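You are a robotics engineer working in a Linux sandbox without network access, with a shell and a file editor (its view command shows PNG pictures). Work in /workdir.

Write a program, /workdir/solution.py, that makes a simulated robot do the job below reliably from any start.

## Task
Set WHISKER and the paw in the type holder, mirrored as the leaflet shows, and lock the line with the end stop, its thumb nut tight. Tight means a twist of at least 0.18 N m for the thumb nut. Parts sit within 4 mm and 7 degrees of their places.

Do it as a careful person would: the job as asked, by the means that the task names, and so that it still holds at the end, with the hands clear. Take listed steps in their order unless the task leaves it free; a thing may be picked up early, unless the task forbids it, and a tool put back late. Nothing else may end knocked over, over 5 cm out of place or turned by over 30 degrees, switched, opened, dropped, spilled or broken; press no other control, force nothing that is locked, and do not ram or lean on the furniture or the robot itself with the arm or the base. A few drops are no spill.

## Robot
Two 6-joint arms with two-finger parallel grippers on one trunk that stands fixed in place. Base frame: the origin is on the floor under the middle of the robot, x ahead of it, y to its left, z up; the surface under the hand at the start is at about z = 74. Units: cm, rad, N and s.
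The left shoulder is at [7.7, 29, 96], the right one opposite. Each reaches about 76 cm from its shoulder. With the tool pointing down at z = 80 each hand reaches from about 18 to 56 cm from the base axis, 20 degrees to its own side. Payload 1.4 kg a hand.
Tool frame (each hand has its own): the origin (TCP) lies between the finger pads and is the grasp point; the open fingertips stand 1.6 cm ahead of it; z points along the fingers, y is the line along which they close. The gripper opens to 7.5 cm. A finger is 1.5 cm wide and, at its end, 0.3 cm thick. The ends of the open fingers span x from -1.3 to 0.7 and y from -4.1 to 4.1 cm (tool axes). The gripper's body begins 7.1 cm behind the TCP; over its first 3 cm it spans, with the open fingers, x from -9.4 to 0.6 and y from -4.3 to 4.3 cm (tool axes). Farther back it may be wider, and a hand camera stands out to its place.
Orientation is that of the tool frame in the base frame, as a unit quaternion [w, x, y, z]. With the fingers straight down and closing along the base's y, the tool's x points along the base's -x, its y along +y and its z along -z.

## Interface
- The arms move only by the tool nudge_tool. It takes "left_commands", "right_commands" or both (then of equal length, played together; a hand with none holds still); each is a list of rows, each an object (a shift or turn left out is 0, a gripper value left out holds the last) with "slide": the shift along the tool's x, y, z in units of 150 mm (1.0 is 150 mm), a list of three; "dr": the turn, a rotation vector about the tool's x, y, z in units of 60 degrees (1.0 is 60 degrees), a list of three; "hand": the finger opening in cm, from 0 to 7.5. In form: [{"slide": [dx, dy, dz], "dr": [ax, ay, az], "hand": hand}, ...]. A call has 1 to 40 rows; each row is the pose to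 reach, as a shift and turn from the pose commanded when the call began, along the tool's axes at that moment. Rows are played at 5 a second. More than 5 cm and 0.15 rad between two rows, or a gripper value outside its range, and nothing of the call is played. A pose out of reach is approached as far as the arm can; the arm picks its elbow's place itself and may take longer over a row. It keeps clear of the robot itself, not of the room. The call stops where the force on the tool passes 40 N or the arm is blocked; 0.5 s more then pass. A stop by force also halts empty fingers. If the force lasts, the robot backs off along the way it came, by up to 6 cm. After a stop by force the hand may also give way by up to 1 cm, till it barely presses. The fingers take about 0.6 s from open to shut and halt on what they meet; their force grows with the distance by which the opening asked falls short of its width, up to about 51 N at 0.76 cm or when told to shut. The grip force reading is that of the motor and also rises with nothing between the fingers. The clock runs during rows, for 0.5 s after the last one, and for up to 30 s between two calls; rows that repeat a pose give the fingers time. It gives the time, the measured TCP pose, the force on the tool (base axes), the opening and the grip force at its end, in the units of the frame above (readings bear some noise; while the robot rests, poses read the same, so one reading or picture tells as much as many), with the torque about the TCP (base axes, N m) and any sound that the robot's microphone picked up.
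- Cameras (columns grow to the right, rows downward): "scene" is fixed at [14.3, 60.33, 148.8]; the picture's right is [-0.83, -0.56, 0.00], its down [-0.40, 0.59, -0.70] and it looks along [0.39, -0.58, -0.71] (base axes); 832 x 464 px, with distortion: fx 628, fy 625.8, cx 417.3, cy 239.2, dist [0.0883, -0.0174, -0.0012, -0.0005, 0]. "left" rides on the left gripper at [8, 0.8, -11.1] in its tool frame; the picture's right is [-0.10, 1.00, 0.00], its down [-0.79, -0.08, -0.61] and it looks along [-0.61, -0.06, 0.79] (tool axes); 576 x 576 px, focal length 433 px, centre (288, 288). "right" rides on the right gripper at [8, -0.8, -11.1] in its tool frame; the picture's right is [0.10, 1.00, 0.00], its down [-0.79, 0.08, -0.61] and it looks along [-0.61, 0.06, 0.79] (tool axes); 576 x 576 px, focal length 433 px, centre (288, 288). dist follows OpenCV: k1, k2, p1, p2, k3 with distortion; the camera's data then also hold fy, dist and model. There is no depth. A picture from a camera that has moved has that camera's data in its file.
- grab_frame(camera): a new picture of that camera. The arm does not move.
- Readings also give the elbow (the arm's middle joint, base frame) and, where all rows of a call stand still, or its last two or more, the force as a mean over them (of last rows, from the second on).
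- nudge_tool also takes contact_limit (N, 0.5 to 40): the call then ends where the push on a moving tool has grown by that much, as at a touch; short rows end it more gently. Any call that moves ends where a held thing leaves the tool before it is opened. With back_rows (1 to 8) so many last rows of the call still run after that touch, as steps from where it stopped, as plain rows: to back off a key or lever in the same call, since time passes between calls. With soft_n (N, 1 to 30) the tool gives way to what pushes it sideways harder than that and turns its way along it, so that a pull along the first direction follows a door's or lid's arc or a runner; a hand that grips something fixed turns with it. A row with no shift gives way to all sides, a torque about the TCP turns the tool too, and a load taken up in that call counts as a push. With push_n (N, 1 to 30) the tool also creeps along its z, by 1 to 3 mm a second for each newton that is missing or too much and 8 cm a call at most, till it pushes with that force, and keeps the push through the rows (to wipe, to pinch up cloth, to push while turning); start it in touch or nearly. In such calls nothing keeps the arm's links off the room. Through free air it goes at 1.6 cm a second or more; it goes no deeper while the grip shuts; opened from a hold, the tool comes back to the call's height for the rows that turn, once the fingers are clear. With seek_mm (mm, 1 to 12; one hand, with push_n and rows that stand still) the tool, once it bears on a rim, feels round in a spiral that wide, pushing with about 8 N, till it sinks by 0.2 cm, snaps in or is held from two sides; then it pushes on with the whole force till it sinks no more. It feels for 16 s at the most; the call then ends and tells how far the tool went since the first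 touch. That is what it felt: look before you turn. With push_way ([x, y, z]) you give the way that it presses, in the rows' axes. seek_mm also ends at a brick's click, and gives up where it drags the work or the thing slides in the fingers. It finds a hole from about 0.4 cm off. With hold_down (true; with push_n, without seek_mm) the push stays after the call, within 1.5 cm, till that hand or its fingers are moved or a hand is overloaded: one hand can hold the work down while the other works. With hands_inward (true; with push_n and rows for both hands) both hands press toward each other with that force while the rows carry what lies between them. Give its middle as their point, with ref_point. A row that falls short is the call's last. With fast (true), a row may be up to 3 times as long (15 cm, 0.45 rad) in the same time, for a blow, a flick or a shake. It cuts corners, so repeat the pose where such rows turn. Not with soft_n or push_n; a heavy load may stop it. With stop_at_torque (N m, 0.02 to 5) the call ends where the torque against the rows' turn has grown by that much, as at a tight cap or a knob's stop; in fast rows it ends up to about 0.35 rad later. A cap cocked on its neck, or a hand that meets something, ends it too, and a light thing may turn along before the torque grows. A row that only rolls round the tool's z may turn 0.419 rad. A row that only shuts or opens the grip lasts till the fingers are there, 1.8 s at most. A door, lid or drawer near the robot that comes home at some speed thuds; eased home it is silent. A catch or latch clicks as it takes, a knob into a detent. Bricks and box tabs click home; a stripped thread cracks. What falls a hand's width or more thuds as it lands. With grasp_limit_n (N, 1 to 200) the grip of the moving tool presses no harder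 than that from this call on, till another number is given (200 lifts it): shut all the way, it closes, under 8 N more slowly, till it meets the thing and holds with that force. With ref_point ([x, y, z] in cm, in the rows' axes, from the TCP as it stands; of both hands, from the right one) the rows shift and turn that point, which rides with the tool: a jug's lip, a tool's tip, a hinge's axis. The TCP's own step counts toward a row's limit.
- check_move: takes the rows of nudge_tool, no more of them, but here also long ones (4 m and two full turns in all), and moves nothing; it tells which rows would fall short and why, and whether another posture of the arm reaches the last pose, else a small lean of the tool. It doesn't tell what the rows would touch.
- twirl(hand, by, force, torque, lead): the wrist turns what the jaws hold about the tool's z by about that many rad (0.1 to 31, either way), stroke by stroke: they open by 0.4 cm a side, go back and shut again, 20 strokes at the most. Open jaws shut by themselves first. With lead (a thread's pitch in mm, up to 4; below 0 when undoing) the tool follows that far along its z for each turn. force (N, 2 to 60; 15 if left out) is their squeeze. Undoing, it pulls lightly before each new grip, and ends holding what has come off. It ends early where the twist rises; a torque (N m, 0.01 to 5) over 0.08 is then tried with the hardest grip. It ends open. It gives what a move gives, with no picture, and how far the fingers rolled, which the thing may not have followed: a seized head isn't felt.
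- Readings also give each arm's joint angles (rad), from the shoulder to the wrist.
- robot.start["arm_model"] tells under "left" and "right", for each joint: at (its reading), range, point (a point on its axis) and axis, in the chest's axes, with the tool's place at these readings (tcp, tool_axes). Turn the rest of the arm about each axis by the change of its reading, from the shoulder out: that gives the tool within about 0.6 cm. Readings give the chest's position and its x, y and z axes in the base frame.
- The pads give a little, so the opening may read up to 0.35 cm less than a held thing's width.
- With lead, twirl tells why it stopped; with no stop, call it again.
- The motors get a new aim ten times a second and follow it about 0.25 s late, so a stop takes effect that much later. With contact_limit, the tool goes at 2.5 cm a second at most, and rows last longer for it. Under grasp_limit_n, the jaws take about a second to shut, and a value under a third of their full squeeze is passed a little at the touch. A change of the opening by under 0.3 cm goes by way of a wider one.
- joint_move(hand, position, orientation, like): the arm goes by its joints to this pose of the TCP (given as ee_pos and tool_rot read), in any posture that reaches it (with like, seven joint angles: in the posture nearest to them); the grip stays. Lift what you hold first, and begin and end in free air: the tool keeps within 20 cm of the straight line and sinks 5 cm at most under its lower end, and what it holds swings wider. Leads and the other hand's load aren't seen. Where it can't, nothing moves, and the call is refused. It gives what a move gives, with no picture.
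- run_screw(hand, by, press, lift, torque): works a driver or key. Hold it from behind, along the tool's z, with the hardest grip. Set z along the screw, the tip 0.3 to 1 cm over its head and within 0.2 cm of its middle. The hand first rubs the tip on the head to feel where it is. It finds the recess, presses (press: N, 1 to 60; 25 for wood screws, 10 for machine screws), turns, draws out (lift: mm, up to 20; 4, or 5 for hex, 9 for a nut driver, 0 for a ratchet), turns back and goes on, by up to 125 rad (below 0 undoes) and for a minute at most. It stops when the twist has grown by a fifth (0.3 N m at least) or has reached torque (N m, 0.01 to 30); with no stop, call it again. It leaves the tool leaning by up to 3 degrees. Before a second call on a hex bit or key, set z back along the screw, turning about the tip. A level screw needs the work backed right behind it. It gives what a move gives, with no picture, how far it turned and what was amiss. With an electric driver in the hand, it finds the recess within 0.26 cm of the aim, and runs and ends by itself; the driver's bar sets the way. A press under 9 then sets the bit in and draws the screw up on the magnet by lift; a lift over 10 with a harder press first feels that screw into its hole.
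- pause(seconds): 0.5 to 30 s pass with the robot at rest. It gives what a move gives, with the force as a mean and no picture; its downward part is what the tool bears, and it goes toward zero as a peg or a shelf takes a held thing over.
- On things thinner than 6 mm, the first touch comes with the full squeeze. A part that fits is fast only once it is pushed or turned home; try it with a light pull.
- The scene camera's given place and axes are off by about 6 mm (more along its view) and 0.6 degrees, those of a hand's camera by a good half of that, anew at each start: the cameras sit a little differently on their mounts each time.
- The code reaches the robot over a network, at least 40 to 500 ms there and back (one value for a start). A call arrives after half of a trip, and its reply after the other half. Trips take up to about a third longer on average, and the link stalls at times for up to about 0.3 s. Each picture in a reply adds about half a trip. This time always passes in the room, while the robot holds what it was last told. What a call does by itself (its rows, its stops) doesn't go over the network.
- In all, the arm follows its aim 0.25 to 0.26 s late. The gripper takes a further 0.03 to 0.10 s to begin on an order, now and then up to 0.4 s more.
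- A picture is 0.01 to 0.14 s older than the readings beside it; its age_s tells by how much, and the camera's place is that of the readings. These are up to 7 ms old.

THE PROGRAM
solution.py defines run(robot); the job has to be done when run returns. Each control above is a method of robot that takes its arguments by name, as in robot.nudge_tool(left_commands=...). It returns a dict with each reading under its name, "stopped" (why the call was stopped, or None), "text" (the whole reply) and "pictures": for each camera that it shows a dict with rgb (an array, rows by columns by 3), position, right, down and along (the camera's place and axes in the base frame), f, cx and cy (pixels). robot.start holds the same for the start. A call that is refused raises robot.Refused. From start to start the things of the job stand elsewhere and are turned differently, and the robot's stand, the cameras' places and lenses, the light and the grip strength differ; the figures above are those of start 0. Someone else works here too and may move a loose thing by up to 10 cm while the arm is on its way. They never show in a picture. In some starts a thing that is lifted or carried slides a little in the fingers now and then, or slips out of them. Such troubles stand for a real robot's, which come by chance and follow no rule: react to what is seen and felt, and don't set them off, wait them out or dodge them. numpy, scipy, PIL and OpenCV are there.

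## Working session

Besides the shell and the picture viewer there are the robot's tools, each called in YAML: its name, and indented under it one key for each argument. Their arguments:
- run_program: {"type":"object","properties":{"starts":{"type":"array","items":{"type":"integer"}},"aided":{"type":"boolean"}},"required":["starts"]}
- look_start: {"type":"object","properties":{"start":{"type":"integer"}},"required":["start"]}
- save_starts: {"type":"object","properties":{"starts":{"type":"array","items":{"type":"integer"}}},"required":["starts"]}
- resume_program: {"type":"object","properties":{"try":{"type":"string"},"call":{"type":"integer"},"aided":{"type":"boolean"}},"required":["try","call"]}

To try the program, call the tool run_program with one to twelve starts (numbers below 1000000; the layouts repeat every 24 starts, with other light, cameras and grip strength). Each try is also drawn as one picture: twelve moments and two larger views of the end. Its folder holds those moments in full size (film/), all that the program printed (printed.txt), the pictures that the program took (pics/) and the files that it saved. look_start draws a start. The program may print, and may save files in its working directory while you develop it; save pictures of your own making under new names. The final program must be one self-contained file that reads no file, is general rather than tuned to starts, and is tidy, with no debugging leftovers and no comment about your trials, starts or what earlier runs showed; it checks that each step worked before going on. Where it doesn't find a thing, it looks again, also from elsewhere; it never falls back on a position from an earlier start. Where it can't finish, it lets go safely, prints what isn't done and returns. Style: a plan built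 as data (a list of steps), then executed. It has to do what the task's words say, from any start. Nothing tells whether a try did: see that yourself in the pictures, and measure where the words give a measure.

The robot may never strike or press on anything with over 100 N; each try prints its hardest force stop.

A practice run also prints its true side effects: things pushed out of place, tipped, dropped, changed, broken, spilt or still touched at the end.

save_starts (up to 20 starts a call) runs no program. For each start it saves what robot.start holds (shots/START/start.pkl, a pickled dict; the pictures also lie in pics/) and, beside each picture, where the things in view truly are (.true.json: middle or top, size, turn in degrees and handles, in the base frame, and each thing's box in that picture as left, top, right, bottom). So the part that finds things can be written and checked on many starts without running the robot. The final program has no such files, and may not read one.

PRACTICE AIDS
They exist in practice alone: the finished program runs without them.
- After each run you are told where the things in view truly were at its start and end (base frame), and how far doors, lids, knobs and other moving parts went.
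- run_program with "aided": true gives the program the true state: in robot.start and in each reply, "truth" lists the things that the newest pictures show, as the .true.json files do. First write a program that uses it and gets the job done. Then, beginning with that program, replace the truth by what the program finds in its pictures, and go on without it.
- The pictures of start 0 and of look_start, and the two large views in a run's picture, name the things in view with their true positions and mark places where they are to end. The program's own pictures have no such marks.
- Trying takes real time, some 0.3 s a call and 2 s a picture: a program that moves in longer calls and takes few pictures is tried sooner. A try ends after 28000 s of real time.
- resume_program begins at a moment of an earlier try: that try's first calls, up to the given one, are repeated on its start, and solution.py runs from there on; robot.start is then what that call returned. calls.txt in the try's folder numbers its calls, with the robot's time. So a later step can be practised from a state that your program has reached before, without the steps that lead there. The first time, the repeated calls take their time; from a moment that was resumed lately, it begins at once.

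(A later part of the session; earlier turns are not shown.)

```bash
cd /workdir && cat src/h_hold.py src/j_nut.py src/k_job.py
```

```text
# ---------------------------------------------------------------------------------- handling a part

class Hold:
    """A part in a hand, from when it is picked up until it is let go."""

    def __init__(self, bench, part, grasp):
        self.bench, self.part, self.grasp, self.arm = bench, part, grasp, grasp.arm
        self.held = self.holder = self.place = None

    @property
    def gripping(self):
        return self.held is not None and self.arm.opening > 0.7

    @property
    def on_stud(self):
        """Whether the part in the hand has the stud in its hole."""
        if self.holder is None or self.part.glyph is not None:
            return False
        off = offset(inverse(self.holder.pose) @ self.pose, self.place)
        return np.hypot(*off[:2]) < 0.6 and off[2] < STUD_TOP - self.place[2, 3] - 0.3

    @property
    def tips(self):
        """How far the fingertips are above the part's underside."""
        return carry(inverse(self.held.pose), FINGER_LINE)[:, 2].min()

    @property
    def pose(self):
        return self.arm.pose @ self.held.pose

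    def find(self, radius, known=True):
        """Take a picture and find the loose part near where it is thought to be. Unless it is known to
        stand there, see that it is that part and which way it faces."""
        part, view = self.part, self.arm.look()
        others = [(self.bench.landmark, self.bench.holder)] if self.bench.from_holder(part.pose[:3, 3]) < 1 else []
        yaws = [0] if part.alike == 0 or known else np.arange(-15, 16, 5) * DEG
        flips = [0, np.pi] if part.alike == 1 and not known else [0]
        fit = Fit(part.pose)
        for up in radius * np.array([0, 0.4, -0.4, 0.8, -0.8]):
            guess = view.scan(part.shape, [shift(z=up) @ part.pose @ turn(z=yaw) for yaw in yaws], around(radius))
            for yaw in flips:
                rival = fit_part(view, part, guess @ turn(z=yaw), others, 0.15 + 0.15 * radius, known)
                fit = rival if rival.support > fit.support + 0.06 * abs(up) else fit
            if fit.support > 0.75:
                break
        d=to_vector(inverse(part.pose)@fit.pose); print('  near',part.name,'%.2f %.2f'%(fit.support,fit.shown),d[:3],'%.1f'%(d[5]/DEG),'z %.2f'%fit.pose[2,3]) #D
        if fit.support < (0.45 if others and known else 0.6) or fit.shown < 0.3:
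            part.lose(part.pose)
            self.bench.take_stock([view])
            raise Setback(f"the {part.name} isn't where it was")
        turned = np.linalg.norm(offset(fit.pose, part.pose)[3:])
        part.pose = settled(fit.pose)
        if turned > 0.5:
            raise Setback(f"the {part.name} faces another way")

    def take(self):
        """Come down on the part and grip it."""
        arm, part, grasp = self.arm, self.part, self.grasp
        arm.ease(shift(z=1.9) @ part.pose @ grasp.pose, grasp.width + 2.4, pace=1.0)
        self.find(0.5)
        for slack in np.linspace(0.15, 0.42, 10) * (1 if grasp.final else 1.4):
            arm.ease(part.pose @ grasp.pose, grasp.width + 1.2)
            miss = (inverse(arm.pose) @ part.pose @ grasp.pose)[:3, 3] * [1, 0, 1]
            print('  down',(arm.pose - part.pose @ grasp.pose)[:3, 3],'q2 %.2f'%arm.joints[2]) #D
            if np.abs(arm.pose - part.pose @ grasp.pose)[:3, 3].max() < slack:
                break
        else:
            raise Setback(f"the hand doesn't come to rest at the {part.name}")
        arm.grip(0, 20)
        if not (min(part.size[:2]) if grasp.skew else grasp.width) - 0.45 < arm.opening < grasp.width + 0.25:
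            raise Setback(f"the fingers missed the {part.name}")
        held = shift(*miss) @ inverse(grasp.pose)
        if grasp.skew:
            view = arm.look()
            up, middle = part.pose[2, :3], shift(*part.shape.middle)
            fits = [view.fit(part.shape, arm.pose @ held @ middle @ turn(*share * grasp.skew * up) @ inverse(middle),
                             np.r_[0.3 - 0.1 * up ** 2, 0.02 + 0.08 * up ** 2], reach=18) for share in np.linspace(0, 1, 4)]
            print('  skew',arm.opening,[round(f.support,2) for f in fits]) #D
            held = inverse(arm.pose) @ max(fits, key=lambda fit: fit.support).pose
        self.held, self.holder = Fit(held, cov=np.diag(self.play()) ** 2), None

    def pick(self):
        arm, part = self.arm, self.part
        aloft = self.bench.aloft(part, part.pose)
        self.bench.travel(arm, self.grasp.hovering(part.pose), OPEN)
        self.find(0.9 if aloft else 2.0, aloft or part.fallen)
        self.take()
        arm.ease(arm.above(1.5), pace=0.6)
        arm.move(arm.above(HOVER - 1.5))
        self.see_part(arm.look())
        print('  ',self.dbg) #D

    def play(self):
        """How far the part may lie off in the fingers: it can slide on the pads and turn about their normal."""
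        across = np.abs(self.grasp.pose[:3, 1])
        return np.r_[0.25 - 0.2 * across, 0.008 + 0.04 * across] * [1, 1, 1, 1, 1, 1 if self.part.alike else 0.01]

    def see_part(self, view, others=()):
        """Check how the part lies between the fingers."""
        shape, tool = self.part.shape, view.pose @ inverse(self.arm.eye)
        fit = view.fit(shape, tool @ self.held.pose, self.play(), others, reach=14)
        if fit.support < 0.7:
            wide = view.fit(shape, tool @ self.held.pose, self.play() * [2, 2, 2, 4, 4, 4], others, reach=28)
            wide = view.fit(shape, wide.pose, self.play(), others)
            fit = wide if wide.support > fit.support + 0.08 else fit
        d=to_vector(inverse(tool@self.held.pose)@fit.pose); self.dbg='hold %.2f %.2f %s %.1f'%(fit.support,fit.shown,d[:3],np.linalg.norm(d[3:])/DEG) #D
        if fit.support < 0.5 or not self.gripping:
            print(self.dbg,self.arm.opening) #D
            raise Setback(f"the {self.part.name} isn't in the hand as it should be")
        fit.pose = inverse(tool) @ fit.pose
        self.held = self.held.follow(fit, shape, self.play() / 10)

    def see_holder(self, drift=0.03):
        """Take a picture of the part over the holder. Gives its shift and turn from its place."""
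        bench, view = self.bench, self.arm.look()
        self.see_part(view, [(bench.landmark, self.holder.pose)] if self.holder else [])
        others = [(self.part.shape, self.pose)]
        fit = self.holder and fit_holder(view, self.holder.pose, bench.landmark, others, 0.25 + drift)
        d=to_vector(inverse(self.holder.pose)@fit.pose) if fit else np.zeros(6) #D
        anew = None
        if not (fit and fit.sure and fit.merit > self.holder.merit - 0.15):
            if fit: print('   refit %.2f %.2f'%(fit.support,fit.marks)) #D
            anew = bench.spot_holder(view, others)
            if anew is None and not (fit and fit.merit > max(0.42, self.holder.merit - 0.22)):
                raise Setback("the holder isn't where it was")
        self.holder = anew or self.holder.follow(fit, HOLDER, [drift, drift, 0.03, 0.004, 0.004, drift / 7])
        off = offset(inverse(self.holder.pose) @ self.pose, self.place)
        print('  ',self.dbg,'| holder %.2f %.1f'%(self.holder.support,self.holder.marks),d[:3],'| at',off[:3],(off[3:]/DEG).round(1),TRUE(self.part,off)) #D
        return off

    def over(self, x, y, z):
        """The tool's pose that has the part so far from its place, along the holder's axes."""
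        holder = self.bench.holder if self.holder is None else self.holder.pose
        return holder @ shift(x, y, z) @ self.place @ inverse(self.held.pose)

    def approach(self, place):
        """Bring the part over its place, following the holder if it was moved."""
        self.place = place
        if self.part.glyph is not None and self.tips < 0.7:
            raise Setback(f"the {self.part.name} is gripped too low to go between the rails")
        for _ in range(3):
            self.holder = None
            self.bench.travel(self.arm, self.over(0, 0, HOVER - place[2, 3]))
            if np.hypot(*self.see_holder()[:2]) < 2.5:
                return
        raise Setback(f"the {self.part.name} doesn't get over its place")

    def line_up(self, goal, slack):
        for _ in range(4):
            self.arm.ease(self.over(*goal), pace=0.8)
            off = self.see_holder()
            if np.all(np.abs(off[:3] - goal) < slack) and np.abs(off[3:]).max() < 1.5 * DEG:
                return

    def circle(self, x, y, z):
        """Press the part on what it rests on and lead it round in a widening spiral, for it to drop in."""
        spiral = np.linspace(0.1, 0.55, 60) * np.exp(np.linspace(0, 7j * np.pi, 60))
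        self.arm.glide([self.arm.reach(self.over(x + w.real, y + w.imag, z)) for w in spiral])

    def enter(self, x, rim, slack):
        """Line the part up over this rim and bring it past it. While it rests on the rim, steer it over,
        then feel for the opening; if that fails, begin again a little to each side."""
        height = rim - self.place[2, 3]
        for aside in (0, -0.25, 0.25):
            goal = aim = np.array([x + aside, 0])
            self.line_up([*goal, height + 0.7], slack)
            for count in range(4):
                if count == 3:
                    aim = goal
                    self.circle(*aim, height - 0.85)
                self.arm.ease(self.over(*aim, height - 0.85), pace=0.25, free=False)
                off = self.see_holder(0.08)
                miss = off[:2] - goal
                if off[2] < height - 0.42:
                    if np.all(np.abs(off[:2] - [x, 0]) < np.add(slack[:2], 0.45)):
                        return
                    break
                aim = aim - np.clip(1.3 * miss, -0.25, 0.25)
            self.arm.ease(self.arm.above(height + 0.8 - off[2]), free=False)
        raise Setback(f"the {self.part.name} doesn't go in")

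    def seat(self, x, height=0.0):
        """Lower the part at x till it rests at this height or the fingertips rest on the rails."""
        height = max(height, RAIL_TOP - self.place[2, 3] - self.tips)
        for depth in (0.2, 0.7, 1.2):
            self.arm.ease(self.over(x, 0, height - depth), pace=0.25, free=False)
            if self.see_holder(0.1)[2] < height + 0.3:
                return
        raise Setback(f"the {self.part.name} sticks on its way down")

    def push(self, beyond):
        """Slide the type along the channel, aiming so far beyond its place."""
        self.arm.ease(self.over(beyond, 0, -0.1), pace=0.25, free=False)
        self.see_holder(0.2)

    def let_go(self):
        arm = self.arm
        self.part.pose = settled(self.pose)
        arm.loosen(1.0)
        self.held = None
        arm.relax()
        arm.ease(arm.above(1.8), pace=0.6)
        arm.move(arm.above(3.5), OPEN)

    def put(self, spot, look=True):
        """Put the part down on the mat."""
        arm = self.arm
        self.bench.travel(arm, shift(z=HOVER) @ spot @ inverse(self.held.pose))
        if look:
            self.see_part(arm.look())
        goal = spot @ inverse(self.held.pose)
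        arm.ease(shift(z=1.3) @ goal, pace=1.0)
        for depth in (0.6, 1.2, 1.8, 2.4):
            arm.ease(shift(z=-depth) @ goal, pace=0.3, free=False)
            print('  put',depth,(arm.pose-goal)[:3,3]) #D
            if arm.pose[2, 3] > goal[2, 3] - depth + 0.3:
                break
        arm.ease(arm.pose, free=False)
        self.let_go()
        self.find(1.0)

    def check_set(self, height=0.0):
        """Check that the part that was let go stands in the holder at this height. Gives the gap before it."""
        bench, part = self.bench, self.part
        left = inverse(self.holder.pose) @ part.pose
        bench.calibration.loosen_holder(0.3, 0.03, self.holder.pose)
        view = self.arm.look()
        holder = bench.spot_holder(view, [(part.shape, part.pose)])
        if holder is None:
            holder = bench.find_holder()
            view = bench.last_view
        place = shift(z=height) @ self.place
        guesses = [shift(left[0, 3] - place[0, 3] + x) @ place for x in (0, -0.3, 0.3, -0.6)]
        fit = bench.measure(view, holder, part, guesses)
        other = bench.measure(view, holder, part, [left])
        fit = other if other.support > fit.support + 0.15 else fit
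        off = offset(inverse(holder.pose) @ fit.pose, place)
        print('  SET',part.name,'%.2f %.2f'%(fit.support,holder.support),off[:3],off[3:]/DEG,TRUE(part,off+[0,0,height,0,0,0])) #D
        if fit.support < 0.42:
            part.lose(part.pose)
            raise Setback(f"the {part.name} doesn't show where it was let go")
        part.pose = levelled(fit.pose, fit.pose[2, 3])
        if np.abs(off[1:3]).max() > 0.35 or np.abs(off[3:]).max() > 6 * DEG:
            raise Setback(f"the {part.name} doesn't stand in its place")
        return -off[0]


# ---------------------------------------------------------------------------------- turning the nut

ROLL = 1.85
TWIST_AIM, TWIST_LEAST = 0.34, 0.27


class NutTurner:
    """Runs the nut down its stud with a light grip, and turns it the last bit and tightens it
    with the hardest one, pressing the holder down so that it doesn't turn along."""

    def __init__(self, bench, part):
        self.bench, self.part = bench, part
        self.turned, self.tight = 0.0, False
        self.arm = self.nut = self.home = self.rolls = None

    def tool(self, roll, up=0.0):
        x, y, z = self.nut
        return flat(x, y, self.arm.bearing(self.nut) + roll, z + up) @ shift(z=0.75 + TIP) @ pointing(0, 0)

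    def path(self, rolls, up=0.0):
        return [self.arm.reach(self.tool(roll, up)) for roll in rolls]

    def begin(self):
        """Bring the nearer hand over the nut and find the longest stroke that it can make there."""
        bench = self.bench
        holder = bench.find_holder()
        self.home = self.nut = (holder.pose @ bench.fitted[self.part])[:3, 3]
        self.arm = bench.nearest_arm(self.nut)
        rolls = np.linspace(ROLL, -ROLL, 26)
        labels, count = ndimage.label([self.arm.solve(self.tool(roll, 3), 0.12) is not None for roll in rolls])
        if count == 0:
            raise Setback("no arm can turn the thumb nut")
        self.rolls = rolls[labels == np.bincount(labels[labels > 0]).argmax()]
        bench.travel(self.arm, self.tool(self.rolls[0], 3.5), OPEN)
        self.see()
        self.home = self.nut
        self.arm.ease(self.tool(self.rolls[0], 2), 4.6, pace=0.8)

    def see(self):
        view = self.arm.look()
        fit = fit_part(view, self.part, view.scan(self.part.shape, [shift(*self.nut)], around(1.5)), known=True)
        print('  nut %.2f'%fit.support,fit.pose[:3,3]-self.nut,fit.pose[:3,3]-self.home,TRUTH('thumb nut','type holder')) #D
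        if fit.support < 0.55:
            raise Setback("the thumb nut isn't where it was")
        self.nut = fit.pose[:3, 3]

    def grip(self, force):
        self.arm.grip(0, force)
        if abs(self.arm.opening - self.part.size[0]) > 0.3:
            raise Setback("the fingers missed the thumb nut")

    def spin(self):
        """One light stroke; gives its last roll. It draws the holder back, which creeps under the strokes."""
        self.grip(12)
        self.nut = self.nut + np.clip(self.home - self.nut, -0.4, 0.4) * [1, 1, 0]
        if self.arm.glide(self.path(self.rolls)):
            self.nut = np.r_[self.arm.pose[:2, 3], self.nut[2]]
        return self.rolls[-1]

    def tighten(self):
        """One short stroke with the hardest grip, step by step till the nut is tight; gives its last roll."""
        arm, firm = self.arm, 0
        self.grip(200)
        arm.glide([arm.pressing(arm.reach(self.tool(self.rolls[0])), force) for force in (4, 8, 12)])
        for roll in self.rolls[1:14]:
            arm.glide([arm.pressing(arm.reach(self.tool(roll)), 12)])
            twist = STIFFNESS[5] * abs(arm.aim[5] - arm.joints[5])
            print('    twist %.2f'%twist,arm.reading[arm.hand+'_wrist_torque'],arm.reading[arm.hand+'_wrist_force'],arm.opening) #D
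            firm += twist > TWIST_LEAST
            self.tight = twist > TWIST_AIM or firm == 3
            if self.tight or arm.reading["stopped"]:
                break
        arm.relax()
        return roll

    def screw_home(self):
        self.begin()
        arm, whole = self.arm, 2 * np.pi * THREAD / PITCH
        while self.turned < whole + 8 * np.pi:
            self.see()
            arm.ease(self.tool(self.rolls[0]))
            roll = self.spin() if self.turned + np.ptp(self.rolls) < whole else self.tighten()
            self.turned += self.rolls[0] - roll
            height = 0 if self.tight else THREAD * max(1 - self.turned / whole, 0)
            self.bench.fitted[self.part] = shift(z=height) @ self.part.place
            arm.grip(4.6)
            if self.tight:
                arm.move(arm.above(5))
                return
            back = np.linspace(roll, self.rolls[0], int(4 * (self.rolls[0] - roll)) + 2)
            arm.glide(self.path(back[:1], 1) + self.path(back, 2), vigour=1.6)
        self.turned -= 4 * np.pi
        raise Setback("the thumb nut doesn't get tight")


# ---------------------------------------------------------------------------------- the job

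TRIES = 9


class Job:
    """The steps of the job, and how to get back to a safe state when one goes wrong."""

    def __init__(self, robot):
        self.bench = Bench(robot)
        self.planner = Planner(self.bench)
        self.turner = NutTurner(self.bench, self.bench.parts["thumb nut"])
        self.hold = None
        self.done = set() #D

    def survey(self):
        if self.bench.mat is None:
            self.bench.get_to_know()
        for part in self.bench.missing:
            self.bench.search(part)

    def move(self, part, course=None):
        """Pick the part up and bring it over its place (True), or else put it down where it is handier."""
        grasp, part.pose, goal, final = self.planner.righting(part) if part.fallen else self.planner.route(part, course)
        self.hold = Hold(self.bench, part, grasp)
        self.hold.pick()
        if final:
            self.hold.approach(goal)
        else:
            self.hold.put(goal)
        return final

    def fetch(self, name, height=0.0):
        """Bring the holder within easy reach, and the part over its place in it. None if it stands there."""
        bench, part = self.bench, self.bench.parts[name]
        for _ in range(12):
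            SNAP(self,'fetch '+name) #D
            for other in bench.missing:
                bench.search(other)
            fallen = [other for other in bench.missing if other.fallen]
            if fallen:
                self.move(fallen[0])
                continue
            aloft = bench.aloft(part, part.pose)
            if aloft and bench.in_place([part], height):
                bench.fitted[part] = shift(z=height) @ part.place
                return None
            plan = None if aloft else self.planner.course()
            if plan is None:
                if self.move(part):
                    return self.hold
            elif plan[2]:
                self.move(plan[2][0], plan[1])
            else:
                tow(bench, *plan[:2])
        raise Setback(f"the {name} couldn't be brought to its place")

    def set_type(self, name):
        """Lower the type into the channel a little behind the line, and slide it up to it."""
        fitted = self.bench.fitted
        hold = self.fetch(name)
        if hold is None:
            return
        start = min([0] + [(place - part.place)[0, 3] for part, place in fitted.items()]) - LEAD
        hold.line_up([start, 0, 3.0], 0.35)
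        hold.enter(start, RAIL_TOP, [0.25, 0.12, 0.3])
        hold.seat(start)
        for beyond in (0.7, 1.3, 1.9):
            if hold.held is None:
                hold.take()
                hold.see_holder()
            hold.push(beyond + 0.08 * len(fitted))
            hold.let_go()
            gap = max(hold.check_set(), 0)
            if gap < (0.2 if name == "paw" else 0.4):
                break
        if gap > (0.4 if name == "paw" else 1.0):
            raise Setback(f"the {name} doesn't close up to the line")
        fitted[hold.part] = shift(-gap) @ hold.part.place
        for part, place in fitted.items():
            place[0, 3] = max(place[0, 3], part.place[0, 3] - gap)

    def set_on_stud(self, name, height):
        hold = self.fetch(name, height)
        if hold is None:
            return
        hold.line_up([0, 0, STUD_TOP + 1.7 - hold.place[2, 3]], 0.35)
        hold.enter(0, STUD_TOP, [0.2, 0.2, 0.3])
        hold.seat(0, height)
        hold.let_go()
        if abs(hold.check_set(height)) > 0.35:
            raise Setback(f"the {name} isn't on the stud")
        self.bench.fitted[hold.part] = shift(z=height) @ hold.part.place

    def tighten(self):
        self.turner.screw_home()

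    def inspect(self):
        bench = self.bench
        bench.active.grip(OPEN)
        right = bench.in_place(bench.parts.values())
        for part in bench.parts.values():
            if part not in right:
                raise Setback(f"the {part.name} doesn't show in its place")

    def empty_hand(self):
        """Raise the working hand clear, and put down what it holds."""
        bench, hold, arm = self.bench, self.hold, self.bench.active
        if arm is None:
            return
        if hold is not None:
            self.planner.mishaps[hold.grasp.kind] += 1
        if hold is not None and hold.held is not None:
            hold.part.lose(hold.pose)
            if not hold.gripping or hold.on_stud:
                hold.held = None
        arm.relax()
        if hold is None or not hold.gripping:
            arm.loosen(0.8)
        for _ in range(2):
            if arm.pose[2, 3] < TABLE + HOVER + 1.5:
                arm.move(arm.above(TABLE + HOVER + 3 - arm.pose[2, 3]))
        arm.anchor()
        if hold is not None and hold.gripping:
            bench.find_holder(arm)
            hold.put(self.planner.resting_spot(hold.part, hold.grasp), look=False)
        else:
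            self.hold = None
            arm.grip(OPEN)
            if bench.mat is not None:
                bench.find_holder()

    def attempt(self, step):
        """Do a step of the plan, starting afresh after each setback. False if it can't be done."""
        what, action, *details = step
        if what in self.done: return True #D
        failed = False
        for _ in range(TRIES):
            SNAP(self,what) #D
            try:
                if failed:
                    self.empty_hand()
                action(self, *details)
                self.done.add(what) #D
                return True
            except Exception as trouble:
                print(f"{what}: {trouble}")
                TROUBLE(trouble) #D
                failed = True
        return False

    def leave(self, failed):
        """Take the hands away, empty."""
        for action in [self.empty_hand] * 2 * failed + [lambda arm=arm: self.bench.park(arm) for arm in self.bench.arms]:
            try:
                action()
            except Exception as trouble:
                print(f"leaving the bench: {trouble}")


PLAN = [("look the bench over", Job.survey),
        *[(f"set the {name} type", Job.set_type, name) for name in FACES],
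        ("set the end stop over the stud", Job.set_on_stud, "end stop", 0.0),
        ("put the thumb nut on the stud", Job.set_on_stud, "thumb nut", THREAD),
        ("tighten the thumb nut", Job.tighten),
        ("check the line", Job.inspect)]


def run(robot):
    job = Job(robot)
    undone = list(itertools.dropwhile(job.attempt, PLAN))
    job.leave(bool(undone))
    for what, *_ in undone:
        print("not done:", what)
    if not undone:
        print("done: the line is set and locked")
```

```bash
cd /workdir && cat src/f_bench.py src/e_find.py
```

```text
# ---------------------------------------------------------------------------------- the bench

LEAFLET_GAP, LEAFLET_LEAN = 5.0, 25 * DEG
HOVER, TRUNK_FRONT, TRUNK_TOP = 6.0, 15.0, 100.0


class Bench:
    """What is known of the work place, and the moves and looks that keep it up to date."""

    def __init__(self, robot):
        self.calibration = Calibration()
        self.arms = [Arm(robot, hand, self.calibration) for hand in HANDS]
        self.parts = make_parts()
        self.fitted = {}
        self.mat = None
        self.active = self.last_view = None

    @property
    def holder(self):
        return self.calibration.holder

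    @property
    def area(self):
        return self.mat + [-5, 5.5, -9, 9]

    @property
    def landmark(self):
        """The shape of the holder with the parts that are in it."""
        shape = HOLDER
        for part, place in self.fitted.items():
            shape = shape.joined(part.shape, place)
        return shape

    @property
    def missing(self):
        """The parts that are not in the holder yet."""
        return [part for part in self.parts.values() if part not in self.fitted]

    def aloft(self, part, pose):
        """Whether a part in this pose lies on the holder or against it, rather than flat on the bench."""
        high = part.floor(pose) > TABLE + 0.7 or np.abs(pose[2, :3]).max() < 0.99
        return high and self.from_holder(carry(pose, part.shape.middle)) < 1

    def loose(self, but=None):
        return [(part.shape, part.pose) for part in self.missing if part.pose is not None and part is not but]

    def before_leaflet(self, points):
        """How far these points stay in front of the leaflet that leans back behind the mat."""
        foot = (58.0 if self.mat is None else self.mat[1]) + LEAFLET_GAP
        return np.min(foot + (points[:, 2] - TABLE) * np.tan(LEAFLET_LEAN) - points[:, 0])

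    def room(self, pose, opening, things):
        """The least distance of the hand in this pose from the things, the bench, the leaflet and the trunk."""
        fingers = carry(pose, np.vstack(both_fingers(FINGER_POINTS, opening)))
        body = carry(pose, BODY_POINTS)
        least = min(self.before_leaflet(fingers), self.before_leaflet(body) - 1, body[:, 2].min() - TABLE - 0.3,
                    2 * (fingers[:, 2].min() - TABLE), np.maximum(body[:, 0] - TRUNK_FRONT, body[:, 2] - TRUNK_TOP).min())
        for points, margin in ((fingers, 0), (body, 0.8)):
            points = points[points[:, 2] < TABLE + STUD_TOP + 1.5]
            for shape, place in things if len(points) else ():
                if apart(place, pose) < 22:
                    least = min(least, shape.distance(carry(inverse(place), points)) - margin)
        return least

    def overhang(self, pose):
        """How far the hand in this pose hangs low over what lies to the sides of the mat."""
        body = carry(pose, BODY_POINTS)
        ys = body[body[:, 2] < TABLE + 3, 1]
        return np.max([self.mat[2] - 4 - ys, ys - self.mat[3] - 4], initial=0)

    def travel(self, arm, pose, opening=None):
        """Bring the hand to this pose over all that stands on the bench, with the other one out of the way."""
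        if self.active is not arm:
            self.park(self.arms[1 - self.arms.index(arm)])
            self.active = arm
        self.fly(arm, pose, opening)

    def fly(self, arm, pose, opening=None):
        floor = min(pose[2, 3], TABLE + HOVER + 2.8)
        if arm.pose[2, 3] < floor - 1.5 and apart(arm.pose, pose) > 2:
            arm.move(arm.above(floor - arm.pose[2, 3]))
        path = arm.line(arm.reach(pose))
        for i, q in enumerate(path[:-1]):
            tool = self.calibration.tool(arm.hand, q - arm.droop)
            points = carry(tool, np.vstack([BODY_POINTS, *both_fingers(FINGER_LINE, OPEN)]))
            back = max(0, 1.5 - self.before_leaflet(points))
            up = max(0, floor - tool[2, 3], floor - 3 - points[:, 2].min())
            safer = arm.solve(shift(-back, 0, up) @ tool, 0.02)
            path[i] = q if safer is None else safer + arm.droop
        if not arm.play(path, opening):
            raise Setback(f"the {arm.hand} arm was stopped on its way")

    def park(self, arm):
        pose = shift(22, 40 * arm.side, 98) @ pointing(0.5 * arm.side, 0)
        if apart(arm.pose, pose) > 4:
            self.fly(arm, pose)

    def outlook(self, arm, point, distance, heading=None, tilts=(0, 15, 30, 42)):
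        """A pose from which the arm's camera has this point well in view, or None."""
        if heading is None:
            heading = arm.bearing(point)
        for farther, tilt in itertools.product((0, 6, 12, 20), tilts):
            spot = carry(arm.eye, np.array([0, -0.34, 0.94]) * (distance + farther))
            pose = shift(*point) @ pointing(heading, tilt * DEG) @ shift(*-spot)
            clear = pose[2, 3] > TABLE + HOVER + 2 and self.room(pose, OPEN, []) > 2
            if clear and arm.solve(pose, 0.15) is not None:
                return pose
        return None

    def gaze(self, arm, *wishes):
        pose = self.outlook(arm, *wishes)
        if pose is None:
            return None
        self.travel(arm, pose)
        return arm.look()

    def views_of(self, point):
        """Near pictures of a point from the front and from as far round it as the arms get."""
        arms, views = sorted(self.arms, key=lambda arm: np.hypot(*(point - arm.shoulder)[:2])), []
        for headings in ([2.3, 2.0, 1.7, 1.4, 1.1, 0.8], [0], [-2.3, -2.0, -1.7, -1.4, -1.1, -0.8]):
            for heading, arm in itertools.product(headings, arms):
                view = self.gaze(arm, point, 20, heading, (25, 12, 38))
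                if view is not None:
                    views.append(view)
                    break
        return views

    def nearest_arm(self, point):
        return min(self.arms, key=lambda arm: np.hypot(*(point - arm.shoulder)[:2]))

    def lookouts(self, near):
        """Points all over the work place, the nearest to this one first."""
        x0, x1, y0, y1 = self.area
        points = box(np.linspace(x0 + 7, x1 - 7, 3), np.linspace(y0 + 9, y1 - 9, 3), (TABLE,))
        return sorted(points, key=lambda point: np.linalg.norm(point - near))

    def from_holder(self, point):
        """How far a point on the bench is from the holder's plate; below 0 under it."""
        return np.max(np.abs(carry(inverse(self.holder), point)[:2]) - HOLDER.corners.max(0)[:2])

    def off_mat(self, point):
        return max(0, *(self.mat[::2] - point[:2]), *(point[:2] - self.mat[1::2]))

    def spot_holder(self, view, others=()):
        """The holder's fit in this picture, wherever it lies, or None. The calibration learns from it."""
        fit = fit_holder(view, self.holder, self.landmark, others)
        if fit.merit < 0.75:
            guess = guess_holder(view, self.area)
            if abs(wrap(yaw_of(guess) - yaw_of(self.holder))) > np.pi / 2:
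                guess = guess @ turn(z=np.pi)
            rivals = [fit_holder(view, pose, self.landmark, others) for pose in (fit.pose, guess)]
            fit = max([fit] + [rival for rival in rivals if rival.shown > 0.25], key=lambda fit: fit.merit)
        seen = inverse(view.pose) @ fit.pose
        x, y = fit.pose[:2, 3]
        likely = self.area[0] < x < self.area[1] and self.area[2] < y < self.area[3] and (
            fit.merit > 0.66 or apart(fit.pose, self.holder) < 3)
        if not (fit.sure and likely and self.calibration.see_holder(view, fit)):
            print('   no holder %.2f %.2f %.2f'%(fit.support,fit.marks,fit.shown)) #D
            return None
        view.arm.aim_view(view)
        fit.pose = view.pose @ seen
        return fit

    def find_holder(self, arm=None, x=0.0, swing=0.0):
        """Look for the holder: where it was (at this x on it, from this side), then from other sides, then all over."""
        middle = carry(self.holder, HOLDER.middle + [x, 0, 0])
        arm = arm or self.nearest_arm(middle)
        looks = [(middle, 25, side) for side in (swing, 0.7, -0.7)] + [(point, 34, 0) for point in self.lookouts(middle)]
        for point, distance, side in looks:
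            self.last_view = self.gaze(arm, point, distance, arm.bearing(point) + side)
            fit = self.last_view and self.spot_holder(self.last_view)
            if fit is not None:
                self.take_stock([self.last_view])
                return fit
        raise Setback("the holder wasn't found")

    def measure(self, view, holder, part, guesses, known=True):
        """The best fit of a part on the holder from these guesses, which are poses in the holder's frame."""
        others = HOLDER
        for other, pose in self.fitted.items():
            others = others if other is part else others.joined(other.shape, pose)
        spread = [0.15, 0.06, 0.1, 0.02, 0.02, 0.02 if part.alike else 1e-4]
        fits = [view.fit(part.shape, holder.pose @ guess, spread, [(others, holder.pose)], reach=5) for guess in guesses]
        for fit in fits if part.glyph is not None or not known else ():
            fit.support *= max(likeness(view, part, fit.pose), 0) ** 0.5
        return max(fits, key=lambda fit: fit.support)

    def in_place(self, parts, height=0.0):
        """Look at the holder; gives those of the parts that stand in their places, at this height."""
        found = []
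        for swing in (0, 0.8, -0.8):
            rest = [part for part in parts if part not in found]
            if not rest:
                break
            holder = self.find_holder(x=0.6 * np.mean([part.place[0, 3] for part in rest]), swing=swing)
            for part in rest:
                place = shift(z=height) @ part.place
                fit = self.measure(self.last_view, holder, part, [shift(x) @ place for x in (0, -0.3, -0.6)])
                off = offset(inverse(holder.pose) @ fit.pose, place)
                print('  END',part.name,'%.2f'%fit.support,off[:3],off[3:]/DEG) #D
                if fit.support > 0.4 and np.abs(off[:3]).max() < 0.38 and np.abs(off[3:]).max() < 7 * DEG:
                    found.append(part)
        return found

    def get_to_know(self):
        """Look the bench over, find the mat and the holder, and calibrate both arms on the holder."""
        views = []
        for arm, y in zip(self.arms[::-1], (-6, 28)):
            own = [self.gaze(arm, (x, y, TABLE), 36, 0) for x in (32, 48, 63)]
            arm.find_fingers(own)
            views += own
        mat = find_mat(views)
        sights = [(view, fit_holder(view, guess_holder(view, mat))) for view in views]
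        view, fit = max(sights, key=lambda sight: sight[1].merit * min(sight[1].shown, 0.7))
        if not fit.sure:
            raise Setback("the holder wasn't found")
        self.mat = mat
        self.calibration.loosen_holder(10, 1, fit.pose)
        sights = [(view, self.spot_holder(view))]
        for arm in self.arms:
            for heading, distance, *tilts in ((-60, 25), (0, 30), (0, 24, (33,)), (60, 25)):
                middle = carry(self.holder, HOLDER.middle)
                view = self.gaze(arm, middle, distance, arm.bearing(middle) + heading * DEG, *tilts)
                if view is not None:
                    sights.append((view, self.spot_holder(view)))
                    views.append(view)
        vote = 0
        for view, fit in sights:
            if fit is not None:
                vote += fit.merit - fit_holder(view, fit.pose @ turn(z=np.pi), doubt=0.3).merit
        if vote < 0:
            self.calibration.state[-1] += np.pi
        for view in views:
            view.arm.aim_view(view)
        self.mat = find_mat(views)
        self.take_stock(views)
        print('vote',round(vote,2),'mat',self.mat,'missing',[n for n,p in self.parts.items() if p.pose is None]) #D

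    def take_stock(self, views):
        """Note each missing part where these pictures show it best. Gives where they show upright parts."""
        best, spots = {part: -1 for part in self.missing if part.pose is None}, []
        for view in views if best else ():
            for part, fit in find_parts(view, self.area, self.parts):
                merit = fit.support - 0.01 * np.linalg.norm(fit.pose[:3, 3] - view.pose[:3, 3])
                if self.from_holder(fit.pose[:3, 3]) > 0:
                    spots.append(fit.pose)
                    if merit > best.get(part, 1):
                        best[part], part.pose = merit, levelled(fit.pose)
        return spots

    def strays(self, view, part, upright):
        """The spots where this picture has something of the part's colour that is none of the upright parts."""
        known = upright + [pose for _, pose in self.loose()]
        view = copy.copy(view)
        view.free = view.free.copy()
        for other, place in self.fitted.items():
            view.cover(carry(self.holder @ place, other.shape.corners), 6)
        spots = [spot for spot in patches(view, self.area, colour_of(part), 2.0) if self.from_holder(spot) > 0.5]
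        spots += [spot for spot in patches(view, self.area, colour_of(part), 5.0) if self.from_holder(spot) < 1]
        return [spot for spot in spots if self.before_leaflet(spot[None]) > 0
                and all(apart(shift(*spot), pose) > 1.3 for pose in known)]

    def study(self, part, spot):
        """Look at what lies at this spot from several sides. If it is the part, note how it lies."""
        near = self.from_holder(spot)
        middle = spot + [0, 0, 2.5 if near < 0 else 1]
        views = self.views_of(middle)
        fit = fit_fallen(views, part, middle, [(self.landmark, self.holder)] * bool(near < 4)) if views else Fit(None)
        print('  study',part.name,spot,len(views),'%.2f'%fit.support,'' if fit.pose is None else ('lean %.0f'%(lean_of(fit.pose)/DEG),carry(fit.pose,part.shape.middle))) #D
        if fit.support > 0.62 and fit.shown > 0.7:
            part.pose = fit.pose

    def search_holder(self, part):
        """Look whether a missing part stands in the holder's channel, on its stud or elsewhere on it."""
        holder = self.find_holder()
        view, guesses = self.last_view, [shift(z=z) @ part.place for z in (0, THREAD)]
        if part.pose is None:
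            for spot in box(np.arange(-8, 9, 2.0), (-2, 0, 2), (PLATE, RAIL_TOP)):
                guesses += [inverse(holder.pose) @ pose for _, pose in rough_poses(view, carry(holder.pose, spot), [part])]
            fit = self.measure(view, holder, part, guesses, known=False)
            print('  on holder',part.name,'%.2f'%fit.support,to_vector(inverse(holder.pose)@fit.pose)) #D
            if fit.support > 0.58 and self.from_holder(fit.pose[:3, 3]) < 0:
                part.pose = levelled(fit.pose, fit.pose[2, 3])

    def search(self, part):
        """Look for a missing part: first about where it was lost, then all over, then from other sides.
        One that was lost may have fallen over."""
        if part.pose is not None:
            return
< truncated lines 292-309 >
...       np.linalg.norm(spot - other) > 2 for other in studied):
                    studied.append(spot)
                    self.study(part, spot)
        if part.pose is None:
            self.search_holder(part)
        if part.pose is None:
            raise Setback(f"the {part.name} wasn't found")


# ---------------------------------------------------------------------------------- finding things

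BENCH = (18.0, 86.0, -40.0, 60.0)


def grid(area, step):
    return np.arange(area[0], area[1], step), np.arange(area[2], area[3], step)


def around(radius):
    """Level shifts of up to this length along x and y."""
    return box(*[np.arange(-radius, radius + 0.01, 0.12)] * 2, (0,))


def find_mat(views):
    """The red mat's least and greatest x and y."""
    xs, ys = grid(BENCH, 0.25)
    votes = np.zeros((len(ys), len(xs)))
    for view in views:
        rgb, valid = view.plan(shift(z=TABLE), xs, ys)
        r, g, b = np.moveaxis(np.log(rgb + 5), 2, 0)
        red = (r - g > 0.17) & (g - b < 0.75 * (r - g) - 0.02)
        distance = np.hypot(np.hypot(xs[None] - view.pose[0, 3], ys[:, None] - view.pose[1, 3]), 20)
        votes += np.where(red, 1, -1) * valid / distance ** 4
    labels, count = ndimage.label(ndimage.binary_opening(votes > 0, iterations=4))
    if count == 0:
        raise Setback("the mat wasn't found")
    mat = labels == np.bincount(labels[labels > 0]).argmax()
    along, across = mat.sum(0), mat.sum(1)
    return np.r_[xs[along > 0.3 * along.max()][[0, -1]], ys[across > 0.3 * across.max()][[0, -1]]]


def guess_holder(view, area):
    """The pose, up to a half turn, of the grey patch that is most like the holder."""
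    step = 0.4
    xs, ys = grid(np.add(area, [-12, 12, -12, 12]), step)
    rgb, valid = view.plan(shift(z=TABLE + 1.6), xs, ys)
    r, g, b = np.moveaxis(rgb, 2, 0)
    light = r + g + b + 30
    colour = np.maximum(r - b, 1.3 * np.abs(r - g)) / light
    grey = (np.clip(np.minimum((0.1 - colour) / 0.03, (light - 200) / 50), -1, 1) * valid).astype(np.float32)
    x, y = np.meshgrid(*[np.arange(-32, 33) * step] * 2)
    best = (-1, None)
    for yaw in np.arange(0, 180, 3) * DEG:
        out = np.maximum(np.abs(x * np.cos(yaw) + y * np.sin(yaw)) - 9.7,
                         np.abs(y * np.cos(yaw) - x * np.sin(yaw)) - 3.4)
        inside, rim = out < 0, (out > 0.3) & (out < 1.8)
        kernel = (inside / inside.sum() - rim / rim.sum()).astype(np.float32)
        _, score, _, (i, j) = cv2.minMaxLoc(cv2.filter2D(grey, -1, kernel)[30:-30, 30:-30])
        if score > best[0]:
            best = score, flat(xs[i + 30], ys[j + 30], yaw)
    return best[1]


def lengthwise(view, poses, shape, others, slides):
    """For each of these like poses, shifted along its x by each of the slides (in steps of 0.05 cm): how well
    the holder's ends and the print on its label show there."""
    xs, eye = np.arange(-260, 261) / 20, view.pose[:3, 3]
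    scores = np.zeros((len(poses), len(slides)))
    for y, z in STRIPS:
        strip = box(xs, y + np.array([-0.18, -0.06, 0.06, 0.18]), (z,))
        clear = ~shape.hides(strip.clip(-7, 7), carry(inverse(poses[0]), eye))
        for other, place in others:
            clear &= ~other.hides(carry(inverse(place) @ poses[0], strip), carry(inverse(place), eye))
        pixels = np.array([view.pixels(carry(pose, strip)) for pose in poses])
        valid = (view.shows(pixels) & clear).reshape(len(poses), -1, 4).all(2)
        valid = ndimage.binary_erosion(valid, np.ones((1, 9)))
        r, g, b = np.moveaxis(view.sample(view.tone, pixels).reshape(len(poses), -1, 4, 3).mean(2), 2, 0)
        greyer = ndimage.gaussian_filter1d(b - r, 1.2, order=1) * valid
        for side in (1, -1):
            step = np.maximum(-side * greyer[:, 260 + 193 * side + slides], 0)
            scores += step / (step + 0.04)
        if (y, z) == STRIPS[0]:
            ink = (ndimage.grey_closing(g, (1, 14)) - g) * valid * (np.abs(xs - 2.5) < 7)
            prints = np.array([np.roll(np.pad(PRINT, 80), slide) for slide in slides])
            ink, prints = (v - ndimage.gaussian_filter1d(v, 25) for v in (ink, prints))
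            norms = np.outer(np.linalg.norm(ink * valid, axis=1) + 0.1, np.linalg.norm(prints, axis=1))
            scores += 5 * (ink * valid) @ prints.T / norms
    return scores


def fit_holder(view, guess, shape=HOLDER, others=(), doubt=1.0):
    """Fit the holder, or the shape that it has with the parts in it, from a guess with this much doubt (1: rough).
    others: shapes that hide it, with their poses. Its long edges tell all but where it lies along them and,
    seen from the side, how far it is; its ends and its label tell the rest."""
    spread = np.array([1e-3, 0.5, 0.6, 0.04, 0.04, 0.03]) * doubt
    fit = view.fit(shape.along_x(), guess, spread, others, reach=round(10 + 14 * doubt))
    if fit.cov is None:
        return fit
    cov = np.linalg.inv(np.linalg.inv(fit.cov) + np.diag(spread ** -2))
    tries = np.random.default_rng(0).normal(size=(40, 6)) * np.linspace(0, 2, 40)[:, None]
    poses = [fit.pose @ shift(*shape.middle) @ from_vector(v) @ shift(*-shape.middle)
             for v in tries @ np.linalg.cholesky(cov).T]
    slides = np.arange(-round(50 * doubt), round(50 * doubt) + 1)
    scores = lengthwise(view, poses, shape, others, slides) - 0.01 * np.sum(tries ** 2, 1)[:, None]
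    best, slide = np.unravel_index(scores.argmax(), scores.shape)
    fit = view.fit(shape, poses[best] @ shift(slides[slide] / 20), [0.04, 0.1, 0.1, 0.01, 0.01, 0.01], others, reach=2)
    if fit.cov is not None:
        fit.marks, fit.cov = scores.max(), np.linalg.inv(np.linalg.inv(fit.cov) + np.diag([150, 0, 0, 0, 0, 0]))
    fit.margin = scores.max() - scores[:, np.abs(slides - slides[slide]) > 4].max() #D
    fit.pick = best, slides[slide] #D
    return fit


def is_brass(rgb):
    r, g, b = np.moveaxis(np.log(rgb + 5), -1, 0)
    return (g - b > 0.52) & (r - g > -0.05) & (r - g < 0.85)


def is_black(rgb):
    r, g, b = np.moveaxis(np.log(rgb + 5), -1, 0)
    return (g - b < 0.35) & (((np.abs(r - g) < 0.15) & (np.abs(g - b) < 0.14) & (g < np.log(125))) | (g < np.log(36)))


def patches(view, area, colour, height):
    """The spots on the bench where the picture has a patch of this colour, for things of that height."""
    xs, ys = grid(area, 0.15)
    rgb, valid = view.plan(shift(z=TABLE + height / 2), xs, ys)
    nearest = ndimage.distance_transform_edt(~valid, return_distances=False, return_indices=True)
    ground = cv2.medianBlur(np.uint8(rgb[tuple(nearest)]), 51)
    odd = np.abs(np.log((rgb + 10) / (ground + 10.0))).max(2) > 0.22
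    mask = ndimage.binary_closing(colour(rgb) & odd & valid, iterations=2).astype(np.float32)
    mass = cv2.GaussianBlur(mask, (0, 0), 6)
    peaks = (mass == ndimage.maximum_filter(mass, 13)) & (mass > 0.16)
    spots = [np.array([xs[i], ys[j], TABLE]) for j, i in zip(*np.nonzero(peaks))]
    return [spot for spot in spots if np.linalg.norm(view.pose[:3, 3] - spot) < 48]


def glyph_template(part, yaw=0.0):
    """The relief and the extent of the face on a grid of 29 x 29 points, 0.1 cm apart."""
    x, y = np.meshgrid(*[np.arange(-14, 15, dtype=np.float32) / 10] * 2)
    u, v = np.float32([x * np.cos(yaw) + y * np.sin(yaw), y * np.cos(yaw) - x * np.sin(yaw)])
    relief = cv2.remap(part.glyph, 200 + 100 * u, 200 + 100 * v, cv2.INTER_LINEAR)
    return relief.ravel(), ((np.abs(u) < part.size[0] / 2) & (np.abs(v) < DEPTH / 2)).ravel()


def correlate(pictures, reliefs, faces):
    """The correlation of each picture with each relief within its face."""
    count = faces.sum(1)
    reliefs = (reliefs - ((reliefs * faces).sum(1) / count)[:, None]) * faces
    spread = np.maximum(pictures ** 2 @ faces.T - (pictures @ faces.T) ** 2 / count, 0) + 15 ** 2 * count
    return pictures @ reliefs.T / np.sqrt(spread * (reliefs ** 2).sum(1))


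def read_glyph(view, spot, types):
    """The three types whose faces are most like what stands near this spot, each with a rough pose."""
    steps = np.arange(-26, 27) / 10
    rgb, _ = view.plan(shift(*spot) @ shift(z=RELIEF), steps, steps)
    windows = np.lib.stride_tricks.sliding_window_view(rgb[..., 1], (29, 29)).reshape(-1, 29 * 29)
    yaws, found = np.arange(36) * 10 * DEG, []
    for part in types:
        scores = correlate(windows, *map(np.float32, zip(*[glyph_template(part, yaw) for yaw in yaws])))
        j, i, k = np.unravel_index(scores.argmax(), (25, 25, 36))
        found.append((scores.max(), part, shift(*spot) @ flat((i - 12) / 10, (j - 12) / 10, yaws[k], 0)))
    return [entry[1:] for entry in sorted(found, key=lambda entry: -entry[0])[:3] if entry[0] > 0.5]


def likeness(view, part, pose):
    """How well the top of the part shows there, from 0 to 1."""
    if part.glyph is not None:
        steps = np.arange(-14, 15) / 10
        rgb, valid = view.plan(pose @ shift(z=RELIEF), steps, steps)
        relief, face = glyph_template(part)
        face = face & valid.ravel()
        if face.sum() < 40:
            return 0.0
        return float(correlate(rgb[..., 1].reshape(1, -1), relief[None], np.float32(face[None]))[0, 0])

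    def colours(*circle):
        return view.sample(view.rgb, view.pixels(carry(pose, ring(*circle))))

    if part.alike == 0:
        top, hole = colours(0.8, part.size[2]), colours(0.1, part.size[2])
        dark = np.clip((0.9 - hole[:, 1].mean() / (top[:, 1].mean() + 1)) / 0.35, 0, 1)
        brass_or_glare = top[:, 1] > np.minimum(1.25 * top[:, 2] + 10, 215)
        return float(brass_or_glare.mean() * dark)
    black = is_black(colours(0.65, part.size[2], 0.8)).mean() * (1 - is_black(colours(3.0, 0.7)).mean())
    return float(black * semblance(view, part, pose))


def semblance(view, part, pose, others=()):
    """How well the sides of a part in any pose show there, from 0 to 1: with its face or hole, or else plain."""
    eye = view.pose[:3, 3]
    toward = carry(inverse(pose), eye) - part.shape.middle
    scores, weights = [0.5], [1.0]
    for normal, points, bright in part.sides:
        points, facing = carry(pose, points), normal @ toward / np.linalg.norm(toward)
        clear = view.shows(view.pixels(points))
        for other, place in others:
            clear &= ~other.hides(carry(inverse(place), points), carry(inverse(place), eye))
        if facing > 0.2 and clear.sum() > 20:
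            tone, bright = view.sample(view.tone, view.pixels(points[clear]))[:, 1], bright[clear]
            match = np.mean((tone - tone.mean()) * bright) / ((tone.std() + 0.005) * (bright.std() + 1e-6))
            scores.append(np.clip(match / 0.7, 0, 1) if bright.std() > 0.1 else np.exp(-(tone.std() / 0.3) ** 2))
            weights.append(facing * clear.sum())
    return np.average(scores, weights=weights)


def fit_part(view, part, guess, others=(), rise=0.25, known=False):
    """Fit a part that rests on something from a rough guess. Unless it is known to be that part,
    its support includes its likeness."""
    up = guess[2, :3] ** 2
    turns = np.maximum(0.06 * up, 0.01 if up.max() > 0.995 else 0.08) * [1, 1, 1 if part.alike else 1e-3]
    fit = view.fit(part.shape, guess, np.r_[0.2 + (rise - 0.2) * up, turns], others, reach=7)
    if fit.support > 0 and not known:
        fit.support *= max(likeness(view, part, fit.pose), 0) ** 0.5
    return fit


def rough_poses(view, spot, parts):
    """How those of the parts that may stand near this spot would stand there, as (part, pose)."""
    found = read_glyph(view, spot, [part for part in parts if part.glyph is not None])
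    for part in parts:
        if part.glyph is None:
            yaws = np.arange(0, 360, 7.5) * DEG if part.alike else [0]
            pose = view.scan(part.shape, [shift(*spot) @ turn(z=yaw) for yaw in yaws], around(1.3))
            found += [(part, pose @ turn(z=yaw)) for yaw in (0, np.pi)[:1 + part.alike]]
    return found


def colour_of(part):
    return is_black if part.name == "end stop" else is_brass


def find_parts(view, area, parts):
    """Every sight of a part that stands upright on the bench, as (part, fit)."""
    sights = []
    for colour, height in ((is_brass, 2.0), (is_black, 1.4)):
        rivals = [part for part in parts.values() if colour_of(part) is colour]
        for spot in patches(view, area, colour, height):
            fits = [(part, fit_part(view, part, pose)) for part, pose in rough_poses(view, spot, rivals)]
            sights.append(max(fits, key=lambda sight: sight[1].support))
    return [(part, fit) for part, fit in sights if fit.support > 0.58 and fit.shown > 0.8]


def fit_fallen(views, part, middle, others):
    """Fit a part that lies anyhow near this point in several pictures: first its outline, flat on a side or
    else leaning, then which of its sides is which."""
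    area, height = np.repeat(middle[:2], 2) + [-7, 7, -7, 7], middle[2] - TABLE
    found = [[spot + [0, 0, height] for spot in patches(view, area, colour_of(part), 2 * height)] for view in views]
    for radius in (3.0, 1.5):
        spots = [min((spot for spot in own if np.linalg.norm(spot - middle) < radius),
                     key=lambda spot: np.linalg.norm(spot - middle), default=middle) for own in found]
        middle = np.median(spots, 0)
    centred, slides = shift(*-part.shape.middle), around(1.2)

    def slid(rotation):
        return [view.slide(part.shape, shift(*spot) @ rotation @ centred, slides) for view, spot in zip(views, spots)]

    def fitted(rotation):
        fits = [fit_part(view, part, pose, others, 0.5, known=True) for view, (_, pose) in zip(views, slid(rotation))]
        for view, fit in zip(views, fits):
            fit.support *= semblance(view, part, fit.pose, others) ** 0.5
        weights = np.array([(fit.support > 0) * fit.shown + 1e-3 for fit in fits])
        supports = np.array([fit.support for fit in fits])
        middles = [carry(fit.pose, part.shape.middle) for fit in fits]
        pose = fits[np.argmax(supports * weights)].pose.copy()
        pose[:3, 3] = np.average(middles, 0, weights * supports ** 2 + 1e-6) - pose[:3, :3] @ part.shape.middle
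        return Fit(settled(pose), np.average(supports, weights=weights), weights.sum())

    level = [turn(z=yaw * DEG) @ side for yaw in np.arange(0, 180, 6) for side in (turn(), turn(x=np.pi / 2), turn(y=np.pi / 2))]
    leaning = [turn(*vector) for vector in Rotation.random(1500, 0).as_rotvec()]
    best = Fit(shift(*middle))
    for rotations, count in ((level, 1), (leaning, 2)):
        outlines = sorted(rotations, key=lambda rotation: -sum(score for score, _ in slid(rotation)))[:count]
        fits = [fitted(outline @ side) for outline in outlines for side in CUBE]
        fits.sort(key=lambda fit: -fit.support); print('   fallen',[('%.2f'%f.support,round(lean_of(f.pose)/DEG)) for f in fits[:5]]) #D
        fit = max(fits, key=lambda fit: fit.support)
        best = fit if fit.support > best.support + 0.03 else best
        if best.support > 0.75:
            break
    return best
```

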